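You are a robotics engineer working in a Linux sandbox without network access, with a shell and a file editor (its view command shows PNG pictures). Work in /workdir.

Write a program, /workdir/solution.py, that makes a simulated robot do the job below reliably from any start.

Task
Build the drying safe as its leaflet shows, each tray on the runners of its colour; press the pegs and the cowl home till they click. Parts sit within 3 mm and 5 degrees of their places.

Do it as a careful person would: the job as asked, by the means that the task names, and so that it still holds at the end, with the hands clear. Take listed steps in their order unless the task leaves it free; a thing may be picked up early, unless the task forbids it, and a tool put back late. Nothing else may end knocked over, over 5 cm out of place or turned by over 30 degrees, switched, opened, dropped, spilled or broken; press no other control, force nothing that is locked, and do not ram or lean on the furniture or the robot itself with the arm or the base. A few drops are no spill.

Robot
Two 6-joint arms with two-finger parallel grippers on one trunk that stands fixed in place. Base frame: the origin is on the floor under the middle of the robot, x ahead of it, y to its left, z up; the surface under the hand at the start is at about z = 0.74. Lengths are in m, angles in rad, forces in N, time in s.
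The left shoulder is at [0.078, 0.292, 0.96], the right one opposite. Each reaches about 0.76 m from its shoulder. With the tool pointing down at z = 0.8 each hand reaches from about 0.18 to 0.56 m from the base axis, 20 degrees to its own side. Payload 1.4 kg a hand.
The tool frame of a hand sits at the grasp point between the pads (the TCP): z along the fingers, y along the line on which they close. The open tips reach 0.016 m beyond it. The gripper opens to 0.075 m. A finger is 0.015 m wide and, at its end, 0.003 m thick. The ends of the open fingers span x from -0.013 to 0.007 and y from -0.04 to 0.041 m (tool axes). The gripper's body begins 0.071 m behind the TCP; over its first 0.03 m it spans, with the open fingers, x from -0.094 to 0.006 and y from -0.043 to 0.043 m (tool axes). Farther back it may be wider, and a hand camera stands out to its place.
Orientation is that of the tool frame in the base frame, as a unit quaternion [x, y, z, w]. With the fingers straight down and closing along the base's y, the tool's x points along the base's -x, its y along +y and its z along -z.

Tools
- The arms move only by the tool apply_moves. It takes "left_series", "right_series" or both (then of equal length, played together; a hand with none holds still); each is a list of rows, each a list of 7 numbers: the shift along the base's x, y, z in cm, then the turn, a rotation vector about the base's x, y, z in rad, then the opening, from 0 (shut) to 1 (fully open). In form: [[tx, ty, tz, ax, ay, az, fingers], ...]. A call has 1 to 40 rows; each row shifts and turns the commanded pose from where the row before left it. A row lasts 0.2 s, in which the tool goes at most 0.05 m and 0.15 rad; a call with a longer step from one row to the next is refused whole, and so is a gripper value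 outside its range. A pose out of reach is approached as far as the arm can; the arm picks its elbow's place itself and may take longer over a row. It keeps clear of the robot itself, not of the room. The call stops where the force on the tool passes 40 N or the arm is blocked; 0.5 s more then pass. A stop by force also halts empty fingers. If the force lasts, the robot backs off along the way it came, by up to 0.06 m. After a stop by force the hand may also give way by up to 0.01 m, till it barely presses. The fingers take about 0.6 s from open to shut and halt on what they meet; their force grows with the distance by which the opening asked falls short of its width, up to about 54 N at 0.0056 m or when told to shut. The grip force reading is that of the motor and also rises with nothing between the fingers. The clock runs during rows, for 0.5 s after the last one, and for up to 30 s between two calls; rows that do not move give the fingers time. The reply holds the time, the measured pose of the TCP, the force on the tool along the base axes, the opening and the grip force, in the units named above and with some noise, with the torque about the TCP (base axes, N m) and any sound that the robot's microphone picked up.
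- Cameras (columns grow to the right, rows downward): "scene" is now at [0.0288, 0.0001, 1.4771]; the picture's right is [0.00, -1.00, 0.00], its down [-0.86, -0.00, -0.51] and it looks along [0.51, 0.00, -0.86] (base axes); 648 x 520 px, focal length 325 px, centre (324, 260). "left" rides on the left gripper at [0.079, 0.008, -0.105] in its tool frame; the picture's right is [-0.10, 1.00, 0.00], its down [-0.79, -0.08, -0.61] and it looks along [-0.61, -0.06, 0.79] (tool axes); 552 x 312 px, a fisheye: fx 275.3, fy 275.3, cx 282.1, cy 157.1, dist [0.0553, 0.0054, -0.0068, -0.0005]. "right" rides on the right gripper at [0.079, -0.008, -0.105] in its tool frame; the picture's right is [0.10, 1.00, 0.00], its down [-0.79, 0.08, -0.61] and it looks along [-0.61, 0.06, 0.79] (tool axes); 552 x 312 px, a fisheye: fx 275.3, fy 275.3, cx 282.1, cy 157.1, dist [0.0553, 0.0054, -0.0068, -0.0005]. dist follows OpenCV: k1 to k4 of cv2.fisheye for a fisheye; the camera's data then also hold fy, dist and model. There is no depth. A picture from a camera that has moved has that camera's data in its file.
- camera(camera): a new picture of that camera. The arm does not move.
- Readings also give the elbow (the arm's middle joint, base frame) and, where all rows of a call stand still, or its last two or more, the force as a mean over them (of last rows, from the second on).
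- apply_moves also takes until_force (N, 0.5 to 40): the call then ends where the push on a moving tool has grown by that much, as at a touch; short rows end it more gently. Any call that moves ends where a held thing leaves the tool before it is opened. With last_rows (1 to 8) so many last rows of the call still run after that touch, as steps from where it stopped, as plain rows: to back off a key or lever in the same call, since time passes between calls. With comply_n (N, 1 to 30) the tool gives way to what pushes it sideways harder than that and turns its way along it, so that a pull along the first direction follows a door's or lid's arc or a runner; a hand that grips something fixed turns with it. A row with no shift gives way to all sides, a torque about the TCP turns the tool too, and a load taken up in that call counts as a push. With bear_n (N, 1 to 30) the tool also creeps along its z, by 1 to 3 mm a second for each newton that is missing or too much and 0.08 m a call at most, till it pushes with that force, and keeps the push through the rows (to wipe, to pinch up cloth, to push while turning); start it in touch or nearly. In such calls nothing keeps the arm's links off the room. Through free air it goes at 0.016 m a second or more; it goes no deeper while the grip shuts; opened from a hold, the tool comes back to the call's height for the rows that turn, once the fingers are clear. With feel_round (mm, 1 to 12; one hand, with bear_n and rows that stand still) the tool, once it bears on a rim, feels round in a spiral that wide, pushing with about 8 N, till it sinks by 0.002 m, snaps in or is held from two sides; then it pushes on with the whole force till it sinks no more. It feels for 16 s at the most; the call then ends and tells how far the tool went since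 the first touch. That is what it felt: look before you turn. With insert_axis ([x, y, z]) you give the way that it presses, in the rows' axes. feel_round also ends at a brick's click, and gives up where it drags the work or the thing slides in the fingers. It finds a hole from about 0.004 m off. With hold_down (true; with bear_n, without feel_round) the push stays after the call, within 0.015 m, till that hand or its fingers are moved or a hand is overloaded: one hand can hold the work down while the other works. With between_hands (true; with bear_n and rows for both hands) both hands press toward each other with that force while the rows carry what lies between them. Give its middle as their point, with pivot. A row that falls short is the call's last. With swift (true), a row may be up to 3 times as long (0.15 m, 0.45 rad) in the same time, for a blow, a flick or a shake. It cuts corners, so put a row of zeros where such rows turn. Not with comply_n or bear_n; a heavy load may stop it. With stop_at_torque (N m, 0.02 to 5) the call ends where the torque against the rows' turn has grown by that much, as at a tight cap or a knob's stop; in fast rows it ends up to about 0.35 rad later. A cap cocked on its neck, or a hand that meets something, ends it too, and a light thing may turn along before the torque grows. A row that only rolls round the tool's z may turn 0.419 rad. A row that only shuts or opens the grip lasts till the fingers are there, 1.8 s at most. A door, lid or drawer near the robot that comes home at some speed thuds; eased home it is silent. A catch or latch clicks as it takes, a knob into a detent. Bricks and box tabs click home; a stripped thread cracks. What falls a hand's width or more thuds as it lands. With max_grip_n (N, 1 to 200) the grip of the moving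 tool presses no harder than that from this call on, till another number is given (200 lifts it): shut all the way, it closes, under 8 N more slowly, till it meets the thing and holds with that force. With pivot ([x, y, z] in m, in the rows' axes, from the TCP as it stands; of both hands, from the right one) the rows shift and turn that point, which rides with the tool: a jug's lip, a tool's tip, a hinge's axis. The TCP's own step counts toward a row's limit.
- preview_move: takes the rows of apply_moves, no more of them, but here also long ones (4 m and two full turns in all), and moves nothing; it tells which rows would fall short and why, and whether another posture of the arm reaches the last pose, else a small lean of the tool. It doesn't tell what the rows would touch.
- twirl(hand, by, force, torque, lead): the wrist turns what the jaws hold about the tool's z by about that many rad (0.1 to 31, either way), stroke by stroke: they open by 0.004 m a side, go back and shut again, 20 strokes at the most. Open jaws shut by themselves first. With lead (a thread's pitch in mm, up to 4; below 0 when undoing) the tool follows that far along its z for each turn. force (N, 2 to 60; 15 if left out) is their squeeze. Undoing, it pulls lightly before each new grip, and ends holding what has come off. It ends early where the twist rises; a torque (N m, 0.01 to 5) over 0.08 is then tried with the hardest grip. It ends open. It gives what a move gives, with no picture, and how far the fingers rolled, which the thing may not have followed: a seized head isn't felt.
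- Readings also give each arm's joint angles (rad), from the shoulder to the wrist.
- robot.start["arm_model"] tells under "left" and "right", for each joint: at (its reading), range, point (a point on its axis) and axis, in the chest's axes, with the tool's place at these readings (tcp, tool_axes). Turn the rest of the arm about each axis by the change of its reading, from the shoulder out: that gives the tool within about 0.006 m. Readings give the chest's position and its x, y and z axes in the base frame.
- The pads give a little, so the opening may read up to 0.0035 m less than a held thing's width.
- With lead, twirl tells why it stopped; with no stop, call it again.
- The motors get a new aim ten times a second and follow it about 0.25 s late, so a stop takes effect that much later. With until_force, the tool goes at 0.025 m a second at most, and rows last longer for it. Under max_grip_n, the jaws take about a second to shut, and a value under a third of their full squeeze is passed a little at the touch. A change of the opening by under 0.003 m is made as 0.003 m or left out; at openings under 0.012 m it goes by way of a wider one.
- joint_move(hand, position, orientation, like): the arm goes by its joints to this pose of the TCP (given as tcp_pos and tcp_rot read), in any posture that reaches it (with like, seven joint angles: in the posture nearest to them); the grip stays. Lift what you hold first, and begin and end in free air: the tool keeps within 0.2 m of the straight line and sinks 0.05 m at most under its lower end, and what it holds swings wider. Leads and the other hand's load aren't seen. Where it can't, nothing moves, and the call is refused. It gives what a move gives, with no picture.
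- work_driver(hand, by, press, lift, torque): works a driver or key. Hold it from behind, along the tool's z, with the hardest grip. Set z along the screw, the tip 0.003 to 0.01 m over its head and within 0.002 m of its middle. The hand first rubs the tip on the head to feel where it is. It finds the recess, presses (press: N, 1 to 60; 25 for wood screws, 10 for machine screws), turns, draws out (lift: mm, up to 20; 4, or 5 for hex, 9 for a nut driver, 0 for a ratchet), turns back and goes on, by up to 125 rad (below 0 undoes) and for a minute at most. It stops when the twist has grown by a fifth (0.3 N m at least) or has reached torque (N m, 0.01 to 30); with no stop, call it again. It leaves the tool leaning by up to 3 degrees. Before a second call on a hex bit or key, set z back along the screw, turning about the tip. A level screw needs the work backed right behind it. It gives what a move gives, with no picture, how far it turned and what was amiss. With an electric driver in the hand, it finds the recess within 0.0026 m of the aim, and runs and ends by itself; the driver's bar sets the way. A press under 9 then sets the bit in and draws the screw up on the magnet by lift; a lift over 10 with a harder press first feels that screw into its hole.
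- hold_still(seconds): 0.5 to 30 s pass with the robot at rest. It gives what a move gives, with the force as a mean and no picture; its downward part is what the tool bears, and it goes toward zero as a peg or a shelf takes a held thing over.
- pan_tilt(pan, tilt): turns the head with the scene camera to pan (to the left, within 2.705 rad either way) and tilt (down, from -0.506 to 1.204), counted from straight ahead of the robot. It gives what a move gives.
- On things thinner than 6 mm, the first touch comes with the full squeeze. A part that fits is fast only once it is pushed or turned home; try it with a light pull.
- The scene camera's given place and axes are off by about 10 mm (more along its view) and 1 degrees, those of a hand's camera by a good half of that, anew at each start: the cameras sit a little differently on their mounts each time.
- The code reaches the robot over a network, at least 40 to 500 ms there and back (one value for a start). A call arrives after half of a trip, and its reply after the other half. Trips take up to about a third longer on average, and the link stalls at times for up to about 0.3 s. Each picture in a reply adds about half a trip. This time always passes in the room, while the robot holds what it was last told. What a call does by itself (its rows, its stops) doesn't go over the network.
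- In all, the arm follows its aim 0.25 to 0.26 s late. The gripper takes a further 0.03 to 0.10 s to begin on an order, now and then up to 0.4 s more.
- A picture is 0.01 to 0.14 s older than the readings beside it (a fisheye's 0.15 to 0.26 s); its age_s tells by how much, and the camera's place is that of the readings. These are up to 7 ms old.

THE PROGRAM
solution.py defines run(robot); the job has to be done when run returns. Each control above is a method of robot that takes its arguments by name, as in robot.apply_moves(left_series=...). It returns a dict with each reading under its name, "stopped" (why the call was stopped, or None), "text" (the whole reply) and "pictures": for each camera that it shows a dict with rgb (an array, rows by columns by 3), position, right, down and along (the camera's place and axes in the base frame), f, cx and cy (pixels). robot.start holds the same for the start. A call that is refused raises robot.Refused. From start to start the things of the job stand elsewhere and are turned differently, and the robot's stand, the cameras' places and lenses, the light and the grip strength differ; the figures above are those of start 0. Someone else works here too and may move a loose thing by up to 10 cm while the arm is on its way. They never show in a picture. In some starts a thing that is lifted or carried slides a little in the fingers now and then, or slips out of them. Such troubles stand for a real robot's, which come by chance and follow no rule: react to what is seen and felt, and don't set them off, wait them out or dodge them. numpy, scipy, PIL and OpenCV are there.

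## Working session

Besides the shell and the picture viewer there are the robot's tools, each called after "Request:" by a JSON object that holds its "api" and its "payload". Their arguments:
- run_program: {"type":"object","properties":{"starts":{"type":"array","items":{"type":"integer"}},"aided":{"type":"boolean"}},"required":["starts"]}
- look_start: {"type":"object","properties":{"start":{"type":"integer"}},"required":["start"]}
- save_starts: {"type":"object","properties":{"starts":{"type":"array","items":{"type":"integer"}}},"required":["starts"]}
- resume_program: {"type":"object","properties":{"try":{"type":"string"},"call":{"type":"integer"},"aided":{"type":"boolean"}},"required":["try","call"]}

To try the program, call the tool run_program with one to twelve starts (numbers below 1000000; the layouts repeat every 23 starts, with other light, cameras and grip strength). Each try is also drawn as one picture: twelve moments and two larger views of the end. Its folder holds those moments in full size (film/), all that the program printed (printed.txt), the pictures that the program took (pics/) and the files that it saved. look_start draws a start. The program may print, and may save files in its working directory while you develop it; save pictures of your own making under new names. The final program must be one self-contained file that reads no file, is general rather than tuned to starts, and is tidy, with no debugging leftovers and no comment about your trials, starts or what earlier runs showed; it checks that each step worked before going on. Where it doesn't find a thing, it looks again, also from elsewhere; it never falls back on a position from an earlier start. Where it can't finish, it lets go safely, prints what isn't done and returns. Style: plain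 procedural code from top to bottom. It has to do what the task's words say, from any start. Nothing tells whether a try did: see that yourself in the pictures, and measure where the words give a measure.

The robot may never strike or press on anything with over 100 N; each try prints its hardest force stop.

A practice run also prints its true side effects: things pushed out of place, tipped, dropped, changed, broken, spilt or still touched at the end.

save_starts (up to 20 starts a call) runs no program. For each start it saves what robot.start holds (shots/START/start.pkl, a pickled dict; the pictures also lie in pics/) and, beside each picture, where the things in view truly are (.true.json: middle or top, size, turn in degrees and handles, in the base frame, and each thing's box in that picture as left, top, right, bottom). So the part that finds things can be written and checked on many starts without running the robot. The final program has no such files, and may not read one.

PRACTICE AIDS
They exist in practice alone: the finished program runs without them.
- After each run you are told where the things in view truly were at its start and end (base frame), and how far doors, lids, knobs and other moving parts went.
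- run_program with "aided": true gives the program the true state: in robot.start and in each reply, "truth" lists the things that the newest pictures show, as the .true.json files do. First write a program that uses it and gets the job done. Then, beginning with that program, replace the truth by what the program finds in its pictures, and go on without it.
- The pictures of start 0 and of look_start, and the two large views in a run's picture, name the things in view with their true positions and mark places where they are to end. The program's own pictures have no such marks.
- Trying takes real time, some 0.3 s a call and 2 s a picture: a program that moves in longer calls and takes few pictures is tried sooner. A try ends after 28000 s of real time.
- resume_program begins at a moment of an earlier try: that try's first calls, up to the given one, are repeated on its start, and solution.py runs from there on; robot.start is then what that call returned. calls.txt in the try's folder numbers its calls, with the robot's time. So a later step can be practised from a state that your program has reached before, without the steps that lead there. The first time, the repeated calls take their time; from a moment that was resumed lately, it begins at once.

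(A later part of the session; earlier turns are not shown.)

```bash
cd /workdir; ls; ls src dev runs; wc -l src/*
```

```text
dev
out
pics
runs
shots
solution.py
src
start0
dev:
ba.py
base0.py
base1.py
build.py
crop.py
ed.py
hooks.py
kin.py
lg.sh
models.py
mont.py
ov.py
t1.py
t10.py
t11.py
t12.py
t13.py
t14.py
t15.py
t2.py
t3.py
t4.py
t5.py
t6.py
t7.py
t8.py
t9.py
util.py
x1.py
zoom.py

runs:
003_start1
004_start0
005_start0
006_start0
007_start0
008_start0
009_start0
010_start0
010_start1
010_start2
011_start2
012_start2
013_start2
014_start2
015_start2
016_start2
017_start2

src:
a_geometry.py
c_edges.py
d_parts.py
e_belief.py
f_arm.py
g_seeing.py
h_job.py
  117 src/a_geometry.py
  211 src/c_edges.py
  117 src/d_parts.py
   96 src/e_belief.py
  293 src/f_arm.py
  264 src/g_seeing.py
  362 src/h_job.py
 1460 total
```

```bash
cd /workdir; cat src/h_job*
```

```text
# ---------------------------------------------------------------- picking parts up

# For each kind of part: the TCP's places on it (mm), the hand's yaws and pitches (degrees), all in order of preference,
# the width that the fingers meet and the width to which they open (mm).
GRIPS = {
    "tray": {"points": [(-8, 0, 25), (-25, 0, 25)], "yaws": [0], "pitches": [32, 40, 25, 48, 56], "width": 12, "open": 28},
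    "screen": {"points": [(-8, 0, 96), (-25, 0, 96)], "yaws": [0], "pitches": [35, 43, 51, 60, 70, 75, 79], "width": 6, "open": 22},
    "roof": {"points": [(-7, 0, 27.5)], "yaws": [15, 30, 0, 45, -15], "pitches": [30, 38, 22, 46], "width": 36, "open": 62},
    "peg": {"points": [(-9, 0, 38.5)], "yaws": [0, 20, -20, 40, -40], "pitches": [42, 48, 35, 55], "width": 16, "open": 34},
    "cowl": {"points": [(-6, 0, 25)], "yaws": [0, 20, -20, 40, -40], "pitches": [42, 48, 35, 52], "width": 42, "open": 64},
}
SYMMETRY = {"tray": 180, "screen": 180, "roof": 90, "peg": 0, "cowl": 0}


def kind_of(name):
    return name.split()[-1]


def site_of(name):
    """What a part is fitted to."""
    return "roof" if kind_of(name) in ("peg", "cowl") else "frame"


def plan_grip(world, hand, name, seat, entry):
    """The tool's pose in a part's axes, and the part's turn on its seat, with which a hand can both take and fit it."""
    kind = kind_of(name)
    grips, site, T = GRIPS[kind], pose_of(world, site_of(name)), pose_of(world, name)
    wish = yaw_of(site) if kind == "roof" else bearing(world, hand, T[:3, 3]) * DEG
    rebase(world, name, chain(linked(world, name), fixed(world, inv(T) @ facing(T, wish, SYMMETRY[kind]))))
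    options = sorted((i + j + 1.5 * k, pitch, yaw, point) for i, pitch in enumerate(grips["pitches"])
                     for j, yaw in enumerate(grips["yaws"]) for k, point in enumerate(grips["points"]))
    least, plan = np.inf, None
    for cost, pitch, yaw, point in options:
        if cost >= least:
            break
        grip = flat(0, 0, 0, yaw * DEG) @ tool_pose(np.array(point) * MM, 0, pitch)
        spin = flat(0, 0, 0, 0 if SYMMETRY[kind] else (0.6 * bearing(world, hand, (site @ seat)[:3, 3]) - yaw) * DEG)
        take = pose_of(world, name) @ grip
        needed = [site @ entry @ spin @ grip, site @ seat @ spin @ grip, take, raised(take, 0.05)]
        cost += 12 * max(strain(world, hand, T) for T in needed)
        if cost < least and clearance(world, hand, take, grips["open"] * MM, [name, world["things"][name]["parent"]]) > 0.002:
            least, plan = cost, (grip, spin)
    return plan


def holds(world, hand, name):
    width = GRIPS[kind_of(name)]["width"] * MM
    return max(width - 7 * MM, width / 2) < world["arms"][hand]["opening"] < width + 2.5 * MM


def sight(world, hand, name):
    """Measures a part that waits to be picked up, together with its holder."""
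    return see_again(world, snap(world, hand), world["things"][name]["parent"] or name)


def take(world, hand, name, grip):
    """Closes in on a part, looking before every step, grips and lifts it. Tells whether the hand then holds it."""
    set_grip(world, hand, GRIPS[kind_of(name)]["open"] * MM)
    target = pose_of(world, name) @ grip
    if not travel(world, hand, raised(target, 0.045)):
        return False
    for height, allowed in ((0.022, 0.02), (0, 0.004), (None, 0.003)):
        if not sight(world, hand, name):
            break
        planned, target = target, pose_of(world, name) @ grip
        off = gap(planned, target)
        if norm(off[:3]) + 0.04 * norm(off[3:]) > allowed:
            break
        if height is None:
            arrive(world, hand, target, 1.2 * MM)
            return lift(world, hand, name)
        if not arrive(world, hand, raised(target, height), 2.5 * MM if height else 1.5 * MM):
            break
    line(world, hand, [raised(pose_of(world, hand), 0.03)])
    return False


def lift(world, hand, name):
    kind = kind_of(name)
    set_grip(world, hand, 0)
    if not holds(world, hand, name):
        set_grip(world, hand, GRIPS[kind]["open"] * MM)
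        line(world, hand, [raised(pose_of(world, hand), 0.04)])
        return False
    held = inv(pose_of(world, hand)) @ pose_of(world, name)
    held = shifted(held, (0, -carry(held, (0, 0, GRIPS[kind]["points"][0][2] * MM))[1], 0))
    to_part = adjoint(inv(held))
    put(world, name, hand, held, to_part @ spread([1.2, 0.5, 1.2], [1, 1.5, 1]) @ to_part.T)
    loosen(world, hand + " wander", WANDER)
    line(world, hand, [raised(pose_of(world, hand), 0.04)], 0.008, free=False)
    return holds(world, hand, name) and see(world, snap(world, hand), name, least=0.3)


def pick(world, name, seat, entry):
    """Picks a part up. Returns the hand that holds it and the part's turn on its seat, or None."""
    for _ in range(5):
        holder = world["things"][name]["parent"] if name in world["things"] else None
        if not find(world, holder or name):
            return None
        hand = hand_for(world, holder or name)
        plan = plan_grip(world, hand, name, seat, entry)
        if plan and take(world, hand, name, plan[0]):
            return hand, plan[1]
        if world["things"][name]["parent"] == hand:
            return (hand, plan[1]) if holds(world, hand, name) else None
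    return None


# ---------------------------------------------------------------- fitting parts

# For each kind of part: points on it (mm), each with how near to its aim it has to be along the part's x, y and z.
GAUGES = {
    "tray": [((58, 54, 0), (3, 0.6, 1.5)), ((58, -54, 0), (3, 0.6, 1.5)), ((-58, 0, 0), (3, 1.2, 3))],
    "screen": [((59, 0, 0), (0.7, 0.35, 2.5)), ((-59, 0, 0), (0.7, 0.35, 2.5)), ((0, 0, 99), (1.5, 1.5, 3))],
    "roof": [((-67, 67, 0), (0.8, 0.8, 2.5)), ((67, -67, 0), (0.8, 0.8, 2.5)), ((67, 67, 0), (1.2, 1.2, 2.5))],
    "peg": [((0, 0, 0), (0.6, 0.6, 2)), ((0, 0, 36), (1.2, 1.2, 2))],
    "cowl": [((0, 0, 0), (0.4, 0.4, 2)), ((0, 0, 30), (0.9, 0.9, 2))],
}
# Shifts of the aim (mm) for the tries at lowering a part in.
DITHER = [(0, 0), (0, 0), (0, 0), (0.4, 0.4), (-0.4, -0.4), (0.4, -0.4), (-0.4, 0.4), (0, 0), (0.9, 0.8), (-0.9, -0.8)]
# Forces (N) of the tries at pressing a part home, and how far the arm's aim goes in a row for each.
PRESSES = [(11, 0.03), (15, 0.03), (19, 0.03), (22, 0.03), (25, 0.035), (27, 0.035), (29, 0.04), (38, 0.08)]


def other(hand):
    return "left" if hand == "right" else "right"


def on_site(world, name):
    return relative(world, name, site_of(name))[0]


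def tool_for(world, name, local):
    """Where the tool has to be for the part in it to have this pose on its site."""
    return pose_of(world, site_of(name)) @ local @ inv(world["values"][name])


def misfit(world, name, local):
    """How far a part is from a pose on its site, as a multiple of what is allowed."""
    off = inv(local) @ on_site(world, name)
    return max((np.abs(carry(off, np.array(point) * MM) - np.array(point) * MM) / MM / allowed).max()
               for point, allowed in GAUGES[kind_of(name)])


def observe(world, name, cameras):
    """Measures a part and its site in the same pictures. Tells whether the part showed."""
    seen = False
    for camera in cameras:
        view = snap(world, camera)
        see(world, view, site_of(name), least=0.35)
        seen |= see(world, view, name, least=0.35)
    return seen


def align(world, hand, name, local, cameras):
    """Brings a held part to a pose on its site by looking and correcting in turn."""
    for _ in range(4):
        for _ in range(3):
            if misfit(world, name, local) < 0.9:
                break
            line(world, hand, [tool_for(world, name, local)], 0.008)
        if not holds(world, hand, name):
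            return False
        if observe(world, name, cameras) and misfit(world, name, local) < 1.2:
            return True
    return misfit(world, name, local) < 4


def advance(world, hand, name, local, stride):
    """Moves a held part straight to a pose on its site. Returns by how much it stayed behind."""
    way = unit(local[:3, 3] - on_site(world, name)[:3, 3])
    line(world, hand, [tool_for(world, name, local)], stride, free=False)
    return (local[:3, 3] - on_site(world, name)[:3, 3]) @ way


def bring_over(world, hand, name, rim, angle):
    """Carries a held part to above the rim that it has to pass, and has the other hand's camera look on."""
    above, watcher = raised(rim, 0.018), other(hand)
    park(world, watcher)
    if not travel(world, hand, tool_for(world, name, above)) or not holds(world, hand, name):
        return False
    set_grip(world, watcher, FULL_OPENING)
    for way in (angle, angle - 30, angle + 25):
        if watch(world, watcher, (pose_of(world, site_of(name)) @ rim)[:3, 3], -HANDS[watcher] * way, 0.25, 22) and \
                observe(world, name, [watcher]):
            observe(world, name, [hand])
            return True
    return False


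def lower_in(world, hand, name, rim):
    """Lowers a held part gently past a rim; where it lands on the rim, it is lifted and lined up anew."""
    cameras = [other(hand), hand]
    for x, y in DITHER:
        aim = rim @ flat(x * MM, y * MM, 0)
        if not align(world, hand, name, raised(aim, 0.004), cameras):
            if not holds(world, hand, name):
                return False
            continue
        if advance(world, hand, name, raised(aim, -0.006), 0.002) > 0.002:
            advance(world, hand, name, raised(aim, -0.009), 0.002)
        if observe(world, name, cameras) and (inv(rim) @ on_site(world, name))[2, 3] < -0.0035:
            return True
    return False


def press_home(world, hand, name, clicks):
    """Presses a held part straight down, harder each time, till it clicks."""
    for force, stride in PRESSES:
        if world["clicks"] > clicks or not push(world, hand, carry(pose_of(world, name), (0, 0, 0.02)), force, stride):
            break
    return world["clicks"] > clicks


def let_go(world, hand, name, seat):
    """Opens the fingers a little and takes them up and away from a part that now rests in the safe."""
    set_grip(world, hand, (GRIPS[kind_of(name)]["width"] + 7) * MM)
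    put(world, name, site_of(name), seat, spread(1, 0.7))
    line(world, hand, [raised(pose_of(world, hand), 0.035)])


def fit_tray(world, name):
    seat = flat(0.5 * MM, 0, RUNNERS[name] * MM)
    nose = flat(58 * MM, 0, 0)
    entry = shifted(seat, (-79 * MM, 0, 3.5 * MM)) @ pose(rotation=turn((0, 2.5 * DEG, 0))) @ inv(nose)
    picked = pick(world, name, seat, entry)
    if not picked:
        return False
    hand = picked[0]
    before = shifted(entry, (-0.02, 0, 0.004))
    travel(world, hand, tool_for(world, name, raised(before, 0.02)))
    for _ in range(4):
        observe(world, name, [hand])
        line(world, hand, [tool_for(world, name, before)])
        observe(world, name, [hand])
        align(world, hand, name, entry, [hand])
        if advance(world, hand, name, shifted(entry, (0.012, 0, 0)), 0.004) > 0.004:
            continue
        if advance(world, hand, name, shifted(entry, (0.035, 0, 0)), 0.006) > 0.006:
            continue
        for x in (-0.06, -0.012, 0):
            observe(world, name, [hand])
            advance(world, hand, name, shifted(seat, (x, 0, 1.5 * MM)), 0.008)
        observe(world, name, [hand])
        advance(world, hand, name, seat, 0.004)
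        let_go(world, hand, name, seat)
        return observe(world, name, [hand])
    return False


def fit_screen(world, side):
    x, y, yaw = {"left": (0, 1, 0), "right": (0, -1, 0), "back": (1, 0, 90), "front": (-1, 0, 90)}[side]
    seat = flat(x * GROOVE * MM, y * GROOVE * MM, BASE_TOP * MM, yaw * DEG)
    rim = raised(seat, (POST_TOP - BASE_TOP) * MM)
    name = max(children(world, "stand"), key=lambda screen: pose_of(world, screen)[1, 3])
    picked = pick(world, name, seat, raised(rim, 0.018))
    if not picked:
        return False
    hand = picked[0]
    if not bring_over(world, hand, name, rim, 45) or not lower_in(world, hand, name, rim):
        return False
    advance(world, hand, name, raised(seat, 0.05), 0.008)
    advance(world, hand, name, raised(seat, 0.022 if side == "back" else 0.003), 0.008)
    let_go(world, hand, name, seat)
    return observe(world, name, [other(hand)])


def fit_roof(world):
    seat = flat(0, 0, POST_TOP * MM)
    rim = raised(seat, 0.0105)
    picked = pick(world, "roof", seat, raised(rim, 0.018))
    if not picked:
        return False
    hand = picked[0]
    if not bring_over(world, hand, "roof", rim, 65) or not lower_in(world, hand, "roof", rim):
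        return False
    advance(world, hand, "roof", raised(seat, -0.002), 0.002)
    let_go(world, hand, "roof", seat)
    return observe(world, "roof", [other(hand)])


def fit_pressed(world, name, seat, depth, angle):
    """Fits a peg or the cowl, which has to go this deep and click."""
    picked = pick(world, name, seat, raised(seat, depth + 0.018))
    if not picked:
        return False
    hand, seat, clicks = picked[0], seat @ picked[1], world["clicks"]
    rim = raised(seat, depth)
    if not bring_over(world, hand, name, rim, angle) or not lower_in(world, hand, name, rim):
        return False
    advance(world, hand, name, seat, 0.004)
    clicked = press_home(world, hand, name, clicks)
    let_go(world, hand, name, seat)
    return observe(world, name, [other(hand), hand]) and clicked


def fit_peg(world, side):
    seat = flat(side * CORNER * MM, side * CORNER * MM, (ROOF_TOP - PEG_SHAFT) * MM)
    name = min(children(world, "block"), key=lambda peg: pose_of(world, peg)[0, 3])
    return fit_pressed(world, name, seat, PEG_SHAFT * MM, 68)


def fit_cowl(world):
    return fit_pressed(world, "cowl", flat(0, 0, COLLAR_TOP * MM), 0.0102, 65)


def set_up(robot):
    world = {"robot": robot, "slots": {}, "values": {}, "cov": np.zeros((0, 0)), "things": {}, "arms": {}, "clicks": 0, "done": []}
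    for hand in HANDS:
        set_up_arm(world, robot.start, hand)
    believe(world, "scene", pose(), spread([8, 8, 15], 0.8))
    take_reply(world, robot.pan_tilt(pan=0.0, tilt=0.98))
    return world


def survey(world):
    """Finds the frame, notes where the parts lie, and calibrates both arms and their cameras on the frame."""
    for view in overviews(world):
        places = spot(world, view, "frame")
        if places and places[0][0] > 0.55:
            break
    else:
        return False
    put(world, "frame", None, places[0][1], SPOTTED)
    see(world, view, "frame", least=0.3)
    for name in ("roof", "flower tray", "leaf tray", "root tray", "stand", "block", "cowl"):
        for score, T in spot(world, view, name)[:1]:
            if score > 0.5:
                enter(world, name, T)
    for hand in HANDS:
        point, good = carry(pose_of(world, "frame"), (0, 0, 0.05)), 0
        calibrate_mount(world, hand)
        for yaw, distance, slope in ((25, 0.33, 40), (0, 0.27, 25), (55, 0.27, 30), (15, 0.28, 45), (40, 0.36, 25)):
            if good < 3 and watch(world, hand, point, -HANDS[hand] * yaw, distance, slope):
                calibrate_mount(world, hand)
                good += see(world, snap(world, hand), "frame")
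        park(world, hand)
        if good == 0:
            return False
    return True


STEPS = [("survey", survey), *[(name, functools.partial(fit_tray, name=name)) for name in RUNNERS],
         *[(side + " screen", functools.partial(fit_screen, side=side)) for side in ("left", "right", "back", "front")],
         ("roof", fit_roof), ("back peg", functools.partial(fit_peg, side=1)), ("front peg", functools.partial(fit_peg, side=-1)),
         ("cowl", fit_cowl)]


def build(world):
    for title, step in STEPS[len(world["done"]):]:
        if not step(world):
            print("Not done:", title)
            return
        world["done"].append(title)
    for hand in HANDS:
        park(world, hand)


def run(robot):
    build(set_up(robot))
```

```bash
cd /workdir; cat src/a_geometry.py src/d_parts.py src/e_belief.py
```

```text
import functools

import cv2
import numpy as np
from scipy.ndimage import gaussian_filter1d
from scipy.spatial.transform import Rotation

inv = np.linalg.inv
norm = np.linalg.norm
MM = 0.001
DEG = np.pi / 180


# ---------------------------------------------------------------- poses

def turn(vector):
    """Rotation matrix of a rotation vector."""
    return cv2.Rodrigues(np.asarray(vector, float))[0]


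def turn_vector(matrix):
    return Rotation.from_matrix(matrix).as_rotvec()


def pose(position=(0, 0, 0), rotation=None):
    T = np.eye(4)
    T[:3, 3] = position
    if rotation is not None:
        T[:3, :3] = rotation
    return T


def flat(x, y, z, yaw=0.0):
    return pose((x, y, z), turn((0, 0, yaw)))


def yaw_of(T):
    return np.arctan2(T[1, 0] - T[0, 1], T[0, 0] + T[1, 1])


def nudge(T, step):
    """T shifted by step[:3] and turned by step[3:], both in its own axes."""
    return T @ pose(step[:3], turn(step[3:]))


def gap(A, B):
    """The step with which nudge takes A to B."""
    D = inv(A) @ B
    return np.r_[D[:3, 3], turn_vector(D[:3, :3])]


def carry(T, points):
    return np.asarray(points) @ T[:3, :3].T + T[:3, 3]


def unit(v):
    return v / (norm(v, axis=-1, keepdims=True) + 1e-12)


def spread(shift, angle):
    """Covariance of a pose from standard deviations in mm and degrees."""
    return np.diag(np.r_[np.ones(3) * shift * MM, np.ones(3) * angle * DEG] ** 2)


def adjoint(T):
    """Maps a step in the axes of A @ T to the same motion as a step in the axes of A."""
    R, t = T[:3, :3], T[:3, 3]
    return np.block([[R, np.cross(t, R.T).T], [np.zeros((3, 3)), R]])


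# ---------------------------------------------------------------- cameras

def project(lens, points):
    """Pixels of points that are given in the camera's axes."""
    x, y, z = points[..., 0], points[..., 1], points[..., 2]
    if lens["dist"] is None:
        scale = lens["f"] / np.maximum(z, 1e-3)
    else:
        r = np.hypot(x, y) + 1e-9
        t = np.minimum(np.arctan2(r, z), 1.45)
        k, t2 = lens["dist"], t * t
        scale = lens["f"] * t * (1 + t2 * (k[0] + t2 * (k[1] + t2 * (k[2] + t2 * k[3])))) / r
    return np.stack([x * scale + lens["cx"], y * scale + lens["cy"]], -1)


def sight_lines(lens, pixels):
    """Unit rays, in the camera's axes, through pixels."""
    x = (pixels[..., 0] - lens["cx"]) / lens["f"]
    y = (pixels[..., 1] - lens["cy"]) / lens["f"]
    if lens["dist"] is None:
        return unit(np.stack([x, y, np.ones_like(x)], -1))
    r = np.hypot(x, y) + 1e-9
    t, k = r.copy(), lens["dist"]
    for _ in range(6):
        t2 = t * t
        t = r / (1 + t2 * (k[0] + t2 * (k[1] + t2 * (k[2] + t2 * k[3]))))
    return np.stack([x / r * np.sin(t), y / r * np.sin(t), np.cos(t)], -1)


def sample(image, pixels):
    """Bilinear values of an image at an (n, m, 2) array of pixels."""
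    return cv2.remap(image, pixels.astype(np.float32), None, cv2.INTER_LINEAR, borderMode=cv2.BORDER_REPLICATE)


def within(image, pixels, margin=0):
    h, w = image.shape[:2]
    u, v = pixels[..., 0], pixels[..., 1]
    return (u >= margin) & (u <= w - 1 - margin) & (v >= margin) & (v <= h - 1 - margin)


def read_picture(picture):
    """A picture with its lens and the camera's pose as given."""
    axes = np.array([picture["right"], picture["down"], picture["along"]], float).T
    rgb = np.asarray(picture["rgb"], np.float32)
    return {"f": picture["f"], "cx": picture["cx"] - 0.5, "cy": picture["cy"] - 0.5, "dist": picture.get("dist"),
            "given": pose(picture["position"], Rotation.from_matrix(axes).as_matrix()),
            "rgb": rgb, "soft": cv2.GaussianBlur(rgb, (0, 0), 0.6)}


# ---------------------------------------------------------------- the kit and the hand, in mm

BENCH = 0.74
RUNNERS = {"root tray": 23.7, "leaf tray": 53.8, "flower tray": 83.8}
BASE_TOP, POST_TOP, GROOVE, CORNER = 13.2, 113.9, 66.1, 67.5
SCREEN_HEIGHT, ROOF_TOP, COLLAR_TOP, PEG_SHAFT = 99.0, 7.8, 23.8, 20.0
STAND_SLOTS, STAND_FLOOR = (54, 18, -18, -54), 10.0
SIDES = (1, -1)


def frame_shape():
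    boxes, dowels, holes = [(-82.8, 82.8, -82.8, 82.8, 0, BASE_TOP, 0)], [], []
    for sx in SIDES:
        for sy in SIDES:
            for x0, x1, y0, y1 in ((60.1, 75, 60.1, 75), (55.1, 62.6, 55.1, 62.6), (55.1, 60.1, 69.6, 75),
                                   (69.6, 75, 55.1, 60.1)):
                boxes.append((sx * x0, sx * x1, sy * y0, sy * y1, BASE_TOP, POST_TOP, 0))
            if sx == sy:
                holes.append((sx * CORNER, sy * CORNER, POST_TOP, 4.1))
            else:
                dowels.append((sx * CORNER, sy * CORNER, [(POST_TOP, 3.8), (POST_TOP + 9.2, 3.8), (POST_TOP + 11.7, 2.3)], 0))
    for paint, z in enumerate(RUNNERS.values(), 1):
        for s in SIDES:
            boxes += [(-59.8, 59.8, s * 45.1, s * 55.1, z - 4.7, z, paint),
                      (-55.1, 55.1, s * 55.1, s * 60.1, z - 4.7, z + 7, paint),
                      (59.8, 61.8, s * 45.1, s * 55.1, z - 4.7, z + 7, paint)]
    return shape(boxes, dowels, holes)


def tray_shape():
    boxes = [(-58, 58, -54, 54, 0, 0.3, 2), (-39.7, 39.7, -5.8, 5.8, 0.3, 23, 1)]
    for s in SIDES:
        boxes += [(-58, 58, s * 49.1, s * 54, 0, 12.8, 1), (s * 53.1, s * 58, -54, 54, 0, 12.8, 1)]
    return shape(boxes)


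def screen_shape():
    boxes = [(-59, 59, -3, 3, 0, 11.8, 1), (-59, 59, -3, 3, SCREEN_HEIGHT - 11.8, SCREEN_HEIGHT, 1)]
    return shape(boxes + [(s * 48.1, s * 59, -3, 3, 0, SCREEN_HEIGHT, 1) for s in SIDES])


def stand_shape():
    ends = [75] + [y + s * 3.6 for y in STAND_SLOTS for s in SIDES] + [-75]
    combs = [(s * 27.3, s * 42.7, y0, y1, STAND_FLOOR, 36, 1) for s in SIDES for y0, y1 in zip(ends[::2], ends[1::2])]
    return shape([(-45, 45, -75, 75, 0, STAND_FLOOR, 1)] + combs)


def roof_shape():
    spigot = (0, 0, [(ROOF_TOP, 18), (COLLAR_TOP, 18), (COLLAR_TOP + 0.01, 13.9), (34, 13.9)], 2)
    holes = [(a * CORNER, b * CORNER, ROOF_TOP, 4.2) for a in SIDES for b in SIDES] + [(0, 0, 34, 10.8)]
    return shape([(-80, 80, -80, 80, 0, ROOF_TOP, 1)], [spigot], holes)


SHAPES = {
    "frame": frame_shape(), "tray": tray_shape(), "screen": screen_shape(), "stand": stand_shape(), "roof": roof_shape(),
    "block": shape([(-20, 20, -42.5, 42.5, 0, 22, 1)]),
    "peg": shape(lathes=[(0, 0, [(0, 2.5), (1.3, 3.45), (PEG_SHAFT - 0.01, 3.45), (PEG_SHAFT, 7.7), (33, 7.7), (36, 5.4)], 1)], step=1.5),
    "cowl": shape(lathes=[(0, 0, [(0, 18.5), (12, 18.5), (17.29, 18.5), (17.3, 21), (19.9, 21), (30.5, 0.1)], 1)], step=1.5),
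}

MOUNTS = {"left": pose(np.array([79.13, 7.88, -105.41]) * MM, turn(np.array([-28.42, -31.37, 91.78]) * DEG)),
          "right": pose(np.array([79.2, -7.73, -104.04]) * MM, turn(np.array([-30.56, -27.7, 81.1]) * DEG))}
HANDS = {"left": 1, "right": -1}
FULL_OPENING = 0.075
FINGER_TIP = [(6.5, 7.3, -11.1), (6, 5.6, 0), (6.2, 2.6, 16), (6.2, 0, 16), (-5.4, 0, 16.1), (-22.1, 0, -5)]
FINGERS = ([(-40, 24.7, -65.8), (4, 24.7, -66.1), (5.9, 23.6, -49.5), *FINGER_TIP, (-35.2, 0, -29)],
           [(-40, 25.4, -60.6), (5.9, 25.4, -60.5), (6.5, 25, -52.9), *FINGER_TIP, (-45.1, 0, -40)])
RACK = [(4, -11, -61.3), (4, -33, -61.3)]


def on_finger(points, side, opening):
    """Tool-frame places, in m, of points given in mm from the pad of the finger on this side."""
    return (np.array(points, float) * MM + [0, opening / 2, 0]) * [1, side, 1]


def finger_shape(hand, opening):
    """The outlines of a hand's fingers as its own camera sees them."""
    side = HANDS[hand]
    lines = [on_finger(FINGERS[0], side, opening), on_finger(RACK, side, opening), on_finger(FINGERS[1], -side, opening)]
    points, along = [], []
    for line in lines:
        for a, b in zip(line[:-1], line[1:]):
            n = max(2, int(norm(b - a) / MM))
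            points.append(a + (np.arange(n)[:, None] + 0.5) / n * (b - a))
            along.append(np.tile(unit(b - a), (n, 1)))
    points = np.vstack(points)
    return {"low": [], "lathes": [], "points": points, "along": np.vstack(along), "out": 0 * points}


def finger_mask(view, hand, mount, opening):
    """The pixels of a hand camera that its own gripper covers."""
    side = HANDS[hand]
    back = [(6.3, 0, 16), (6.3, 2.6, 16), (6.3, 7.3, -11), (6.3, 24, -50), (6.3, 25, -66), (6.3, 0, -66)]
    faces = [on_finger([(4, 25, -61), (4, -37, -61), (4, -37, -85), (4, 25, -85)], side, opening),
             on_finger([(4, 42, -70), (4, -42, -70), (4, -42, -95), (4, 42, -95)], 1, 0)]
    for s, finger in zip((side, -side), FINGERS):
        faces += [on_finger(finger + [(-55, 0, -55)], s, opening), on_finger(back, s, opening)]
    mask = np.zeros(view["rgb"].shape[:2], np.uint8)
    for face in faces:
        rim = np.vstack([np.linspace(a, b, 6) for a, b in zip(face, np.roll(face, 1, 0))])
        cv2.fillPoly(mask, [np.round(project(view, carry(inv(mount), rim))).astype(np.int32)], 1)
    return cv2.dilate(mask, np.ones((5, 5), np.uint8)) > 0


@functools.lru_cache(maxsize=None)
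def hand_shape(hand, opening_mm):
    """Boxes round the fingers, the gripper's body, the wrist and the camera on its rod."""
    half, y = opening_mm / 2, 8 * HANDS[hand]
    boxes = [(-94, 6, -43, 43, -101, -62, 0), (-80, -8, -36, 36, -205, -101, 0),
             (66, 104, y - 14, y + 14, -132, -96, 0), (-8, 66, y - 8, y + 8, -145, -112, 0)]
    for s in SIDES:
        for far, thick, z0, z1 in ((-12, 4.2, 8, 16), (-18, 5.6, 0, 8), (-26, 7.3, -11, 0), (-35, 13, -24, -11),
                                   (-44, 19, -37, -24), (-55, 25, -62, -37)):
            boxes.append((far, 6.3, s * half, s * (half + thick), z0, z1, 0))
    return shape(boxes, step=7.0)


# ---------------------------------------------------------------- what is believed about arms, cameras and things
#
# One Kalman filter holds every uncertain pose. A link is a pose with its derivative by the filter's state.

def believe(world, name, value, cov):
    """Enters a pose or a vector afresh, independent of all else."""
    if name not in world["slots"]:
        world["slots"][name] = slice(len(world["cov"]), len(world["cov"]) + len(cov))
        world["cov"] = np.pad(world["cov"], (0, len(cov)))
    slot = world["slots"][name]
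    world["cov"][slot] = world["cov"][:, slot] = 0
    world["cov"][slot, slot] = cov
    world["values"][name] = value


def loosen(world, name, cov):
    slot = world["slots"][name]
    world["cov"][slot, slot] += cov


def fixed(world, T):
    return T, np.zeros((6, len(world["cov"])))


def linked(world, name):
    T, jac = fixed(world, world["values"][name])
    jac[:, world["slots"][name]] = np.eye(6)
    return T, jac


def chain(*links):
    T, jac = links[0]
    for B, more in links[1:]:
        T, jac = T @ B, adjoint(inv(B)) @ jac + more
    return T, jac


def backward(link):
    return inv(link[0]), -adjoint(link[0]) @ link[1]


def doubt(world, link):
    return link[1] @ world["cov"] @ link[1].T


def rebase(world, name, link):
    """Makes an entry stand for a link, with all its correlations."""
    slot, rows, own = world["slots"][name], link[1] @ world["cov"], doubt(world, link)
    world["cov"][slot], world["cov"][:, slot] = rows, rows.T
    world["cov"][slot, slot] = own
    world["values"][name] = link[0]


def surprise(world, link, step, noise):
    return step @ np.linalg.solve(doubt(world, link) + noise, step)


def learn(world, link, step, noise):
    """Takes in the measurement that a link lies this step from where it is believed."""
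    rows = link[1] @ world["cov"]
    gain = np.linalg.solve(doubt(world, link) + noise, rows).T
    cov = world["cov"] - gain @ rows
    world["cov"] = (cov + cov.T) / 2
    change = gain @ step
    for name, slot in world["slots"].items():
        value = world["values"][name]
        world["values"][name] = nudge(value, change[slot]) if value.ndim == 2 else value + change[slot]


def link_of(world, name):
    """The link from the base frame to a hand's tool or to a thing."""
    if name in HANDS:
        return tool_link(world, name)
    parent = world["things"][name]["parent"]
    return linked(world, name) if parent is None else chain(link_of(world, parent), linked(world, name))


def pose_of(world, name):
    return link_of(world, name)[0]


def relative(world, name, other):
    """The link from another thing or hand to this one."""
    return chain(backward(link_of(world, other)), link_of(world, name))


def put(world, name, parent, T, cov):
    """Notes that a thing is at T in its parent's axes; the parent None is the base frame."""
    world["things"][name] = {"kind": name.split()[-1], "parent": parent}
    believe(world, name, T, cov)


def children(world, parent):
    return [name for name, thing in world["things"].items() if thing["parent"] == parent]
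```

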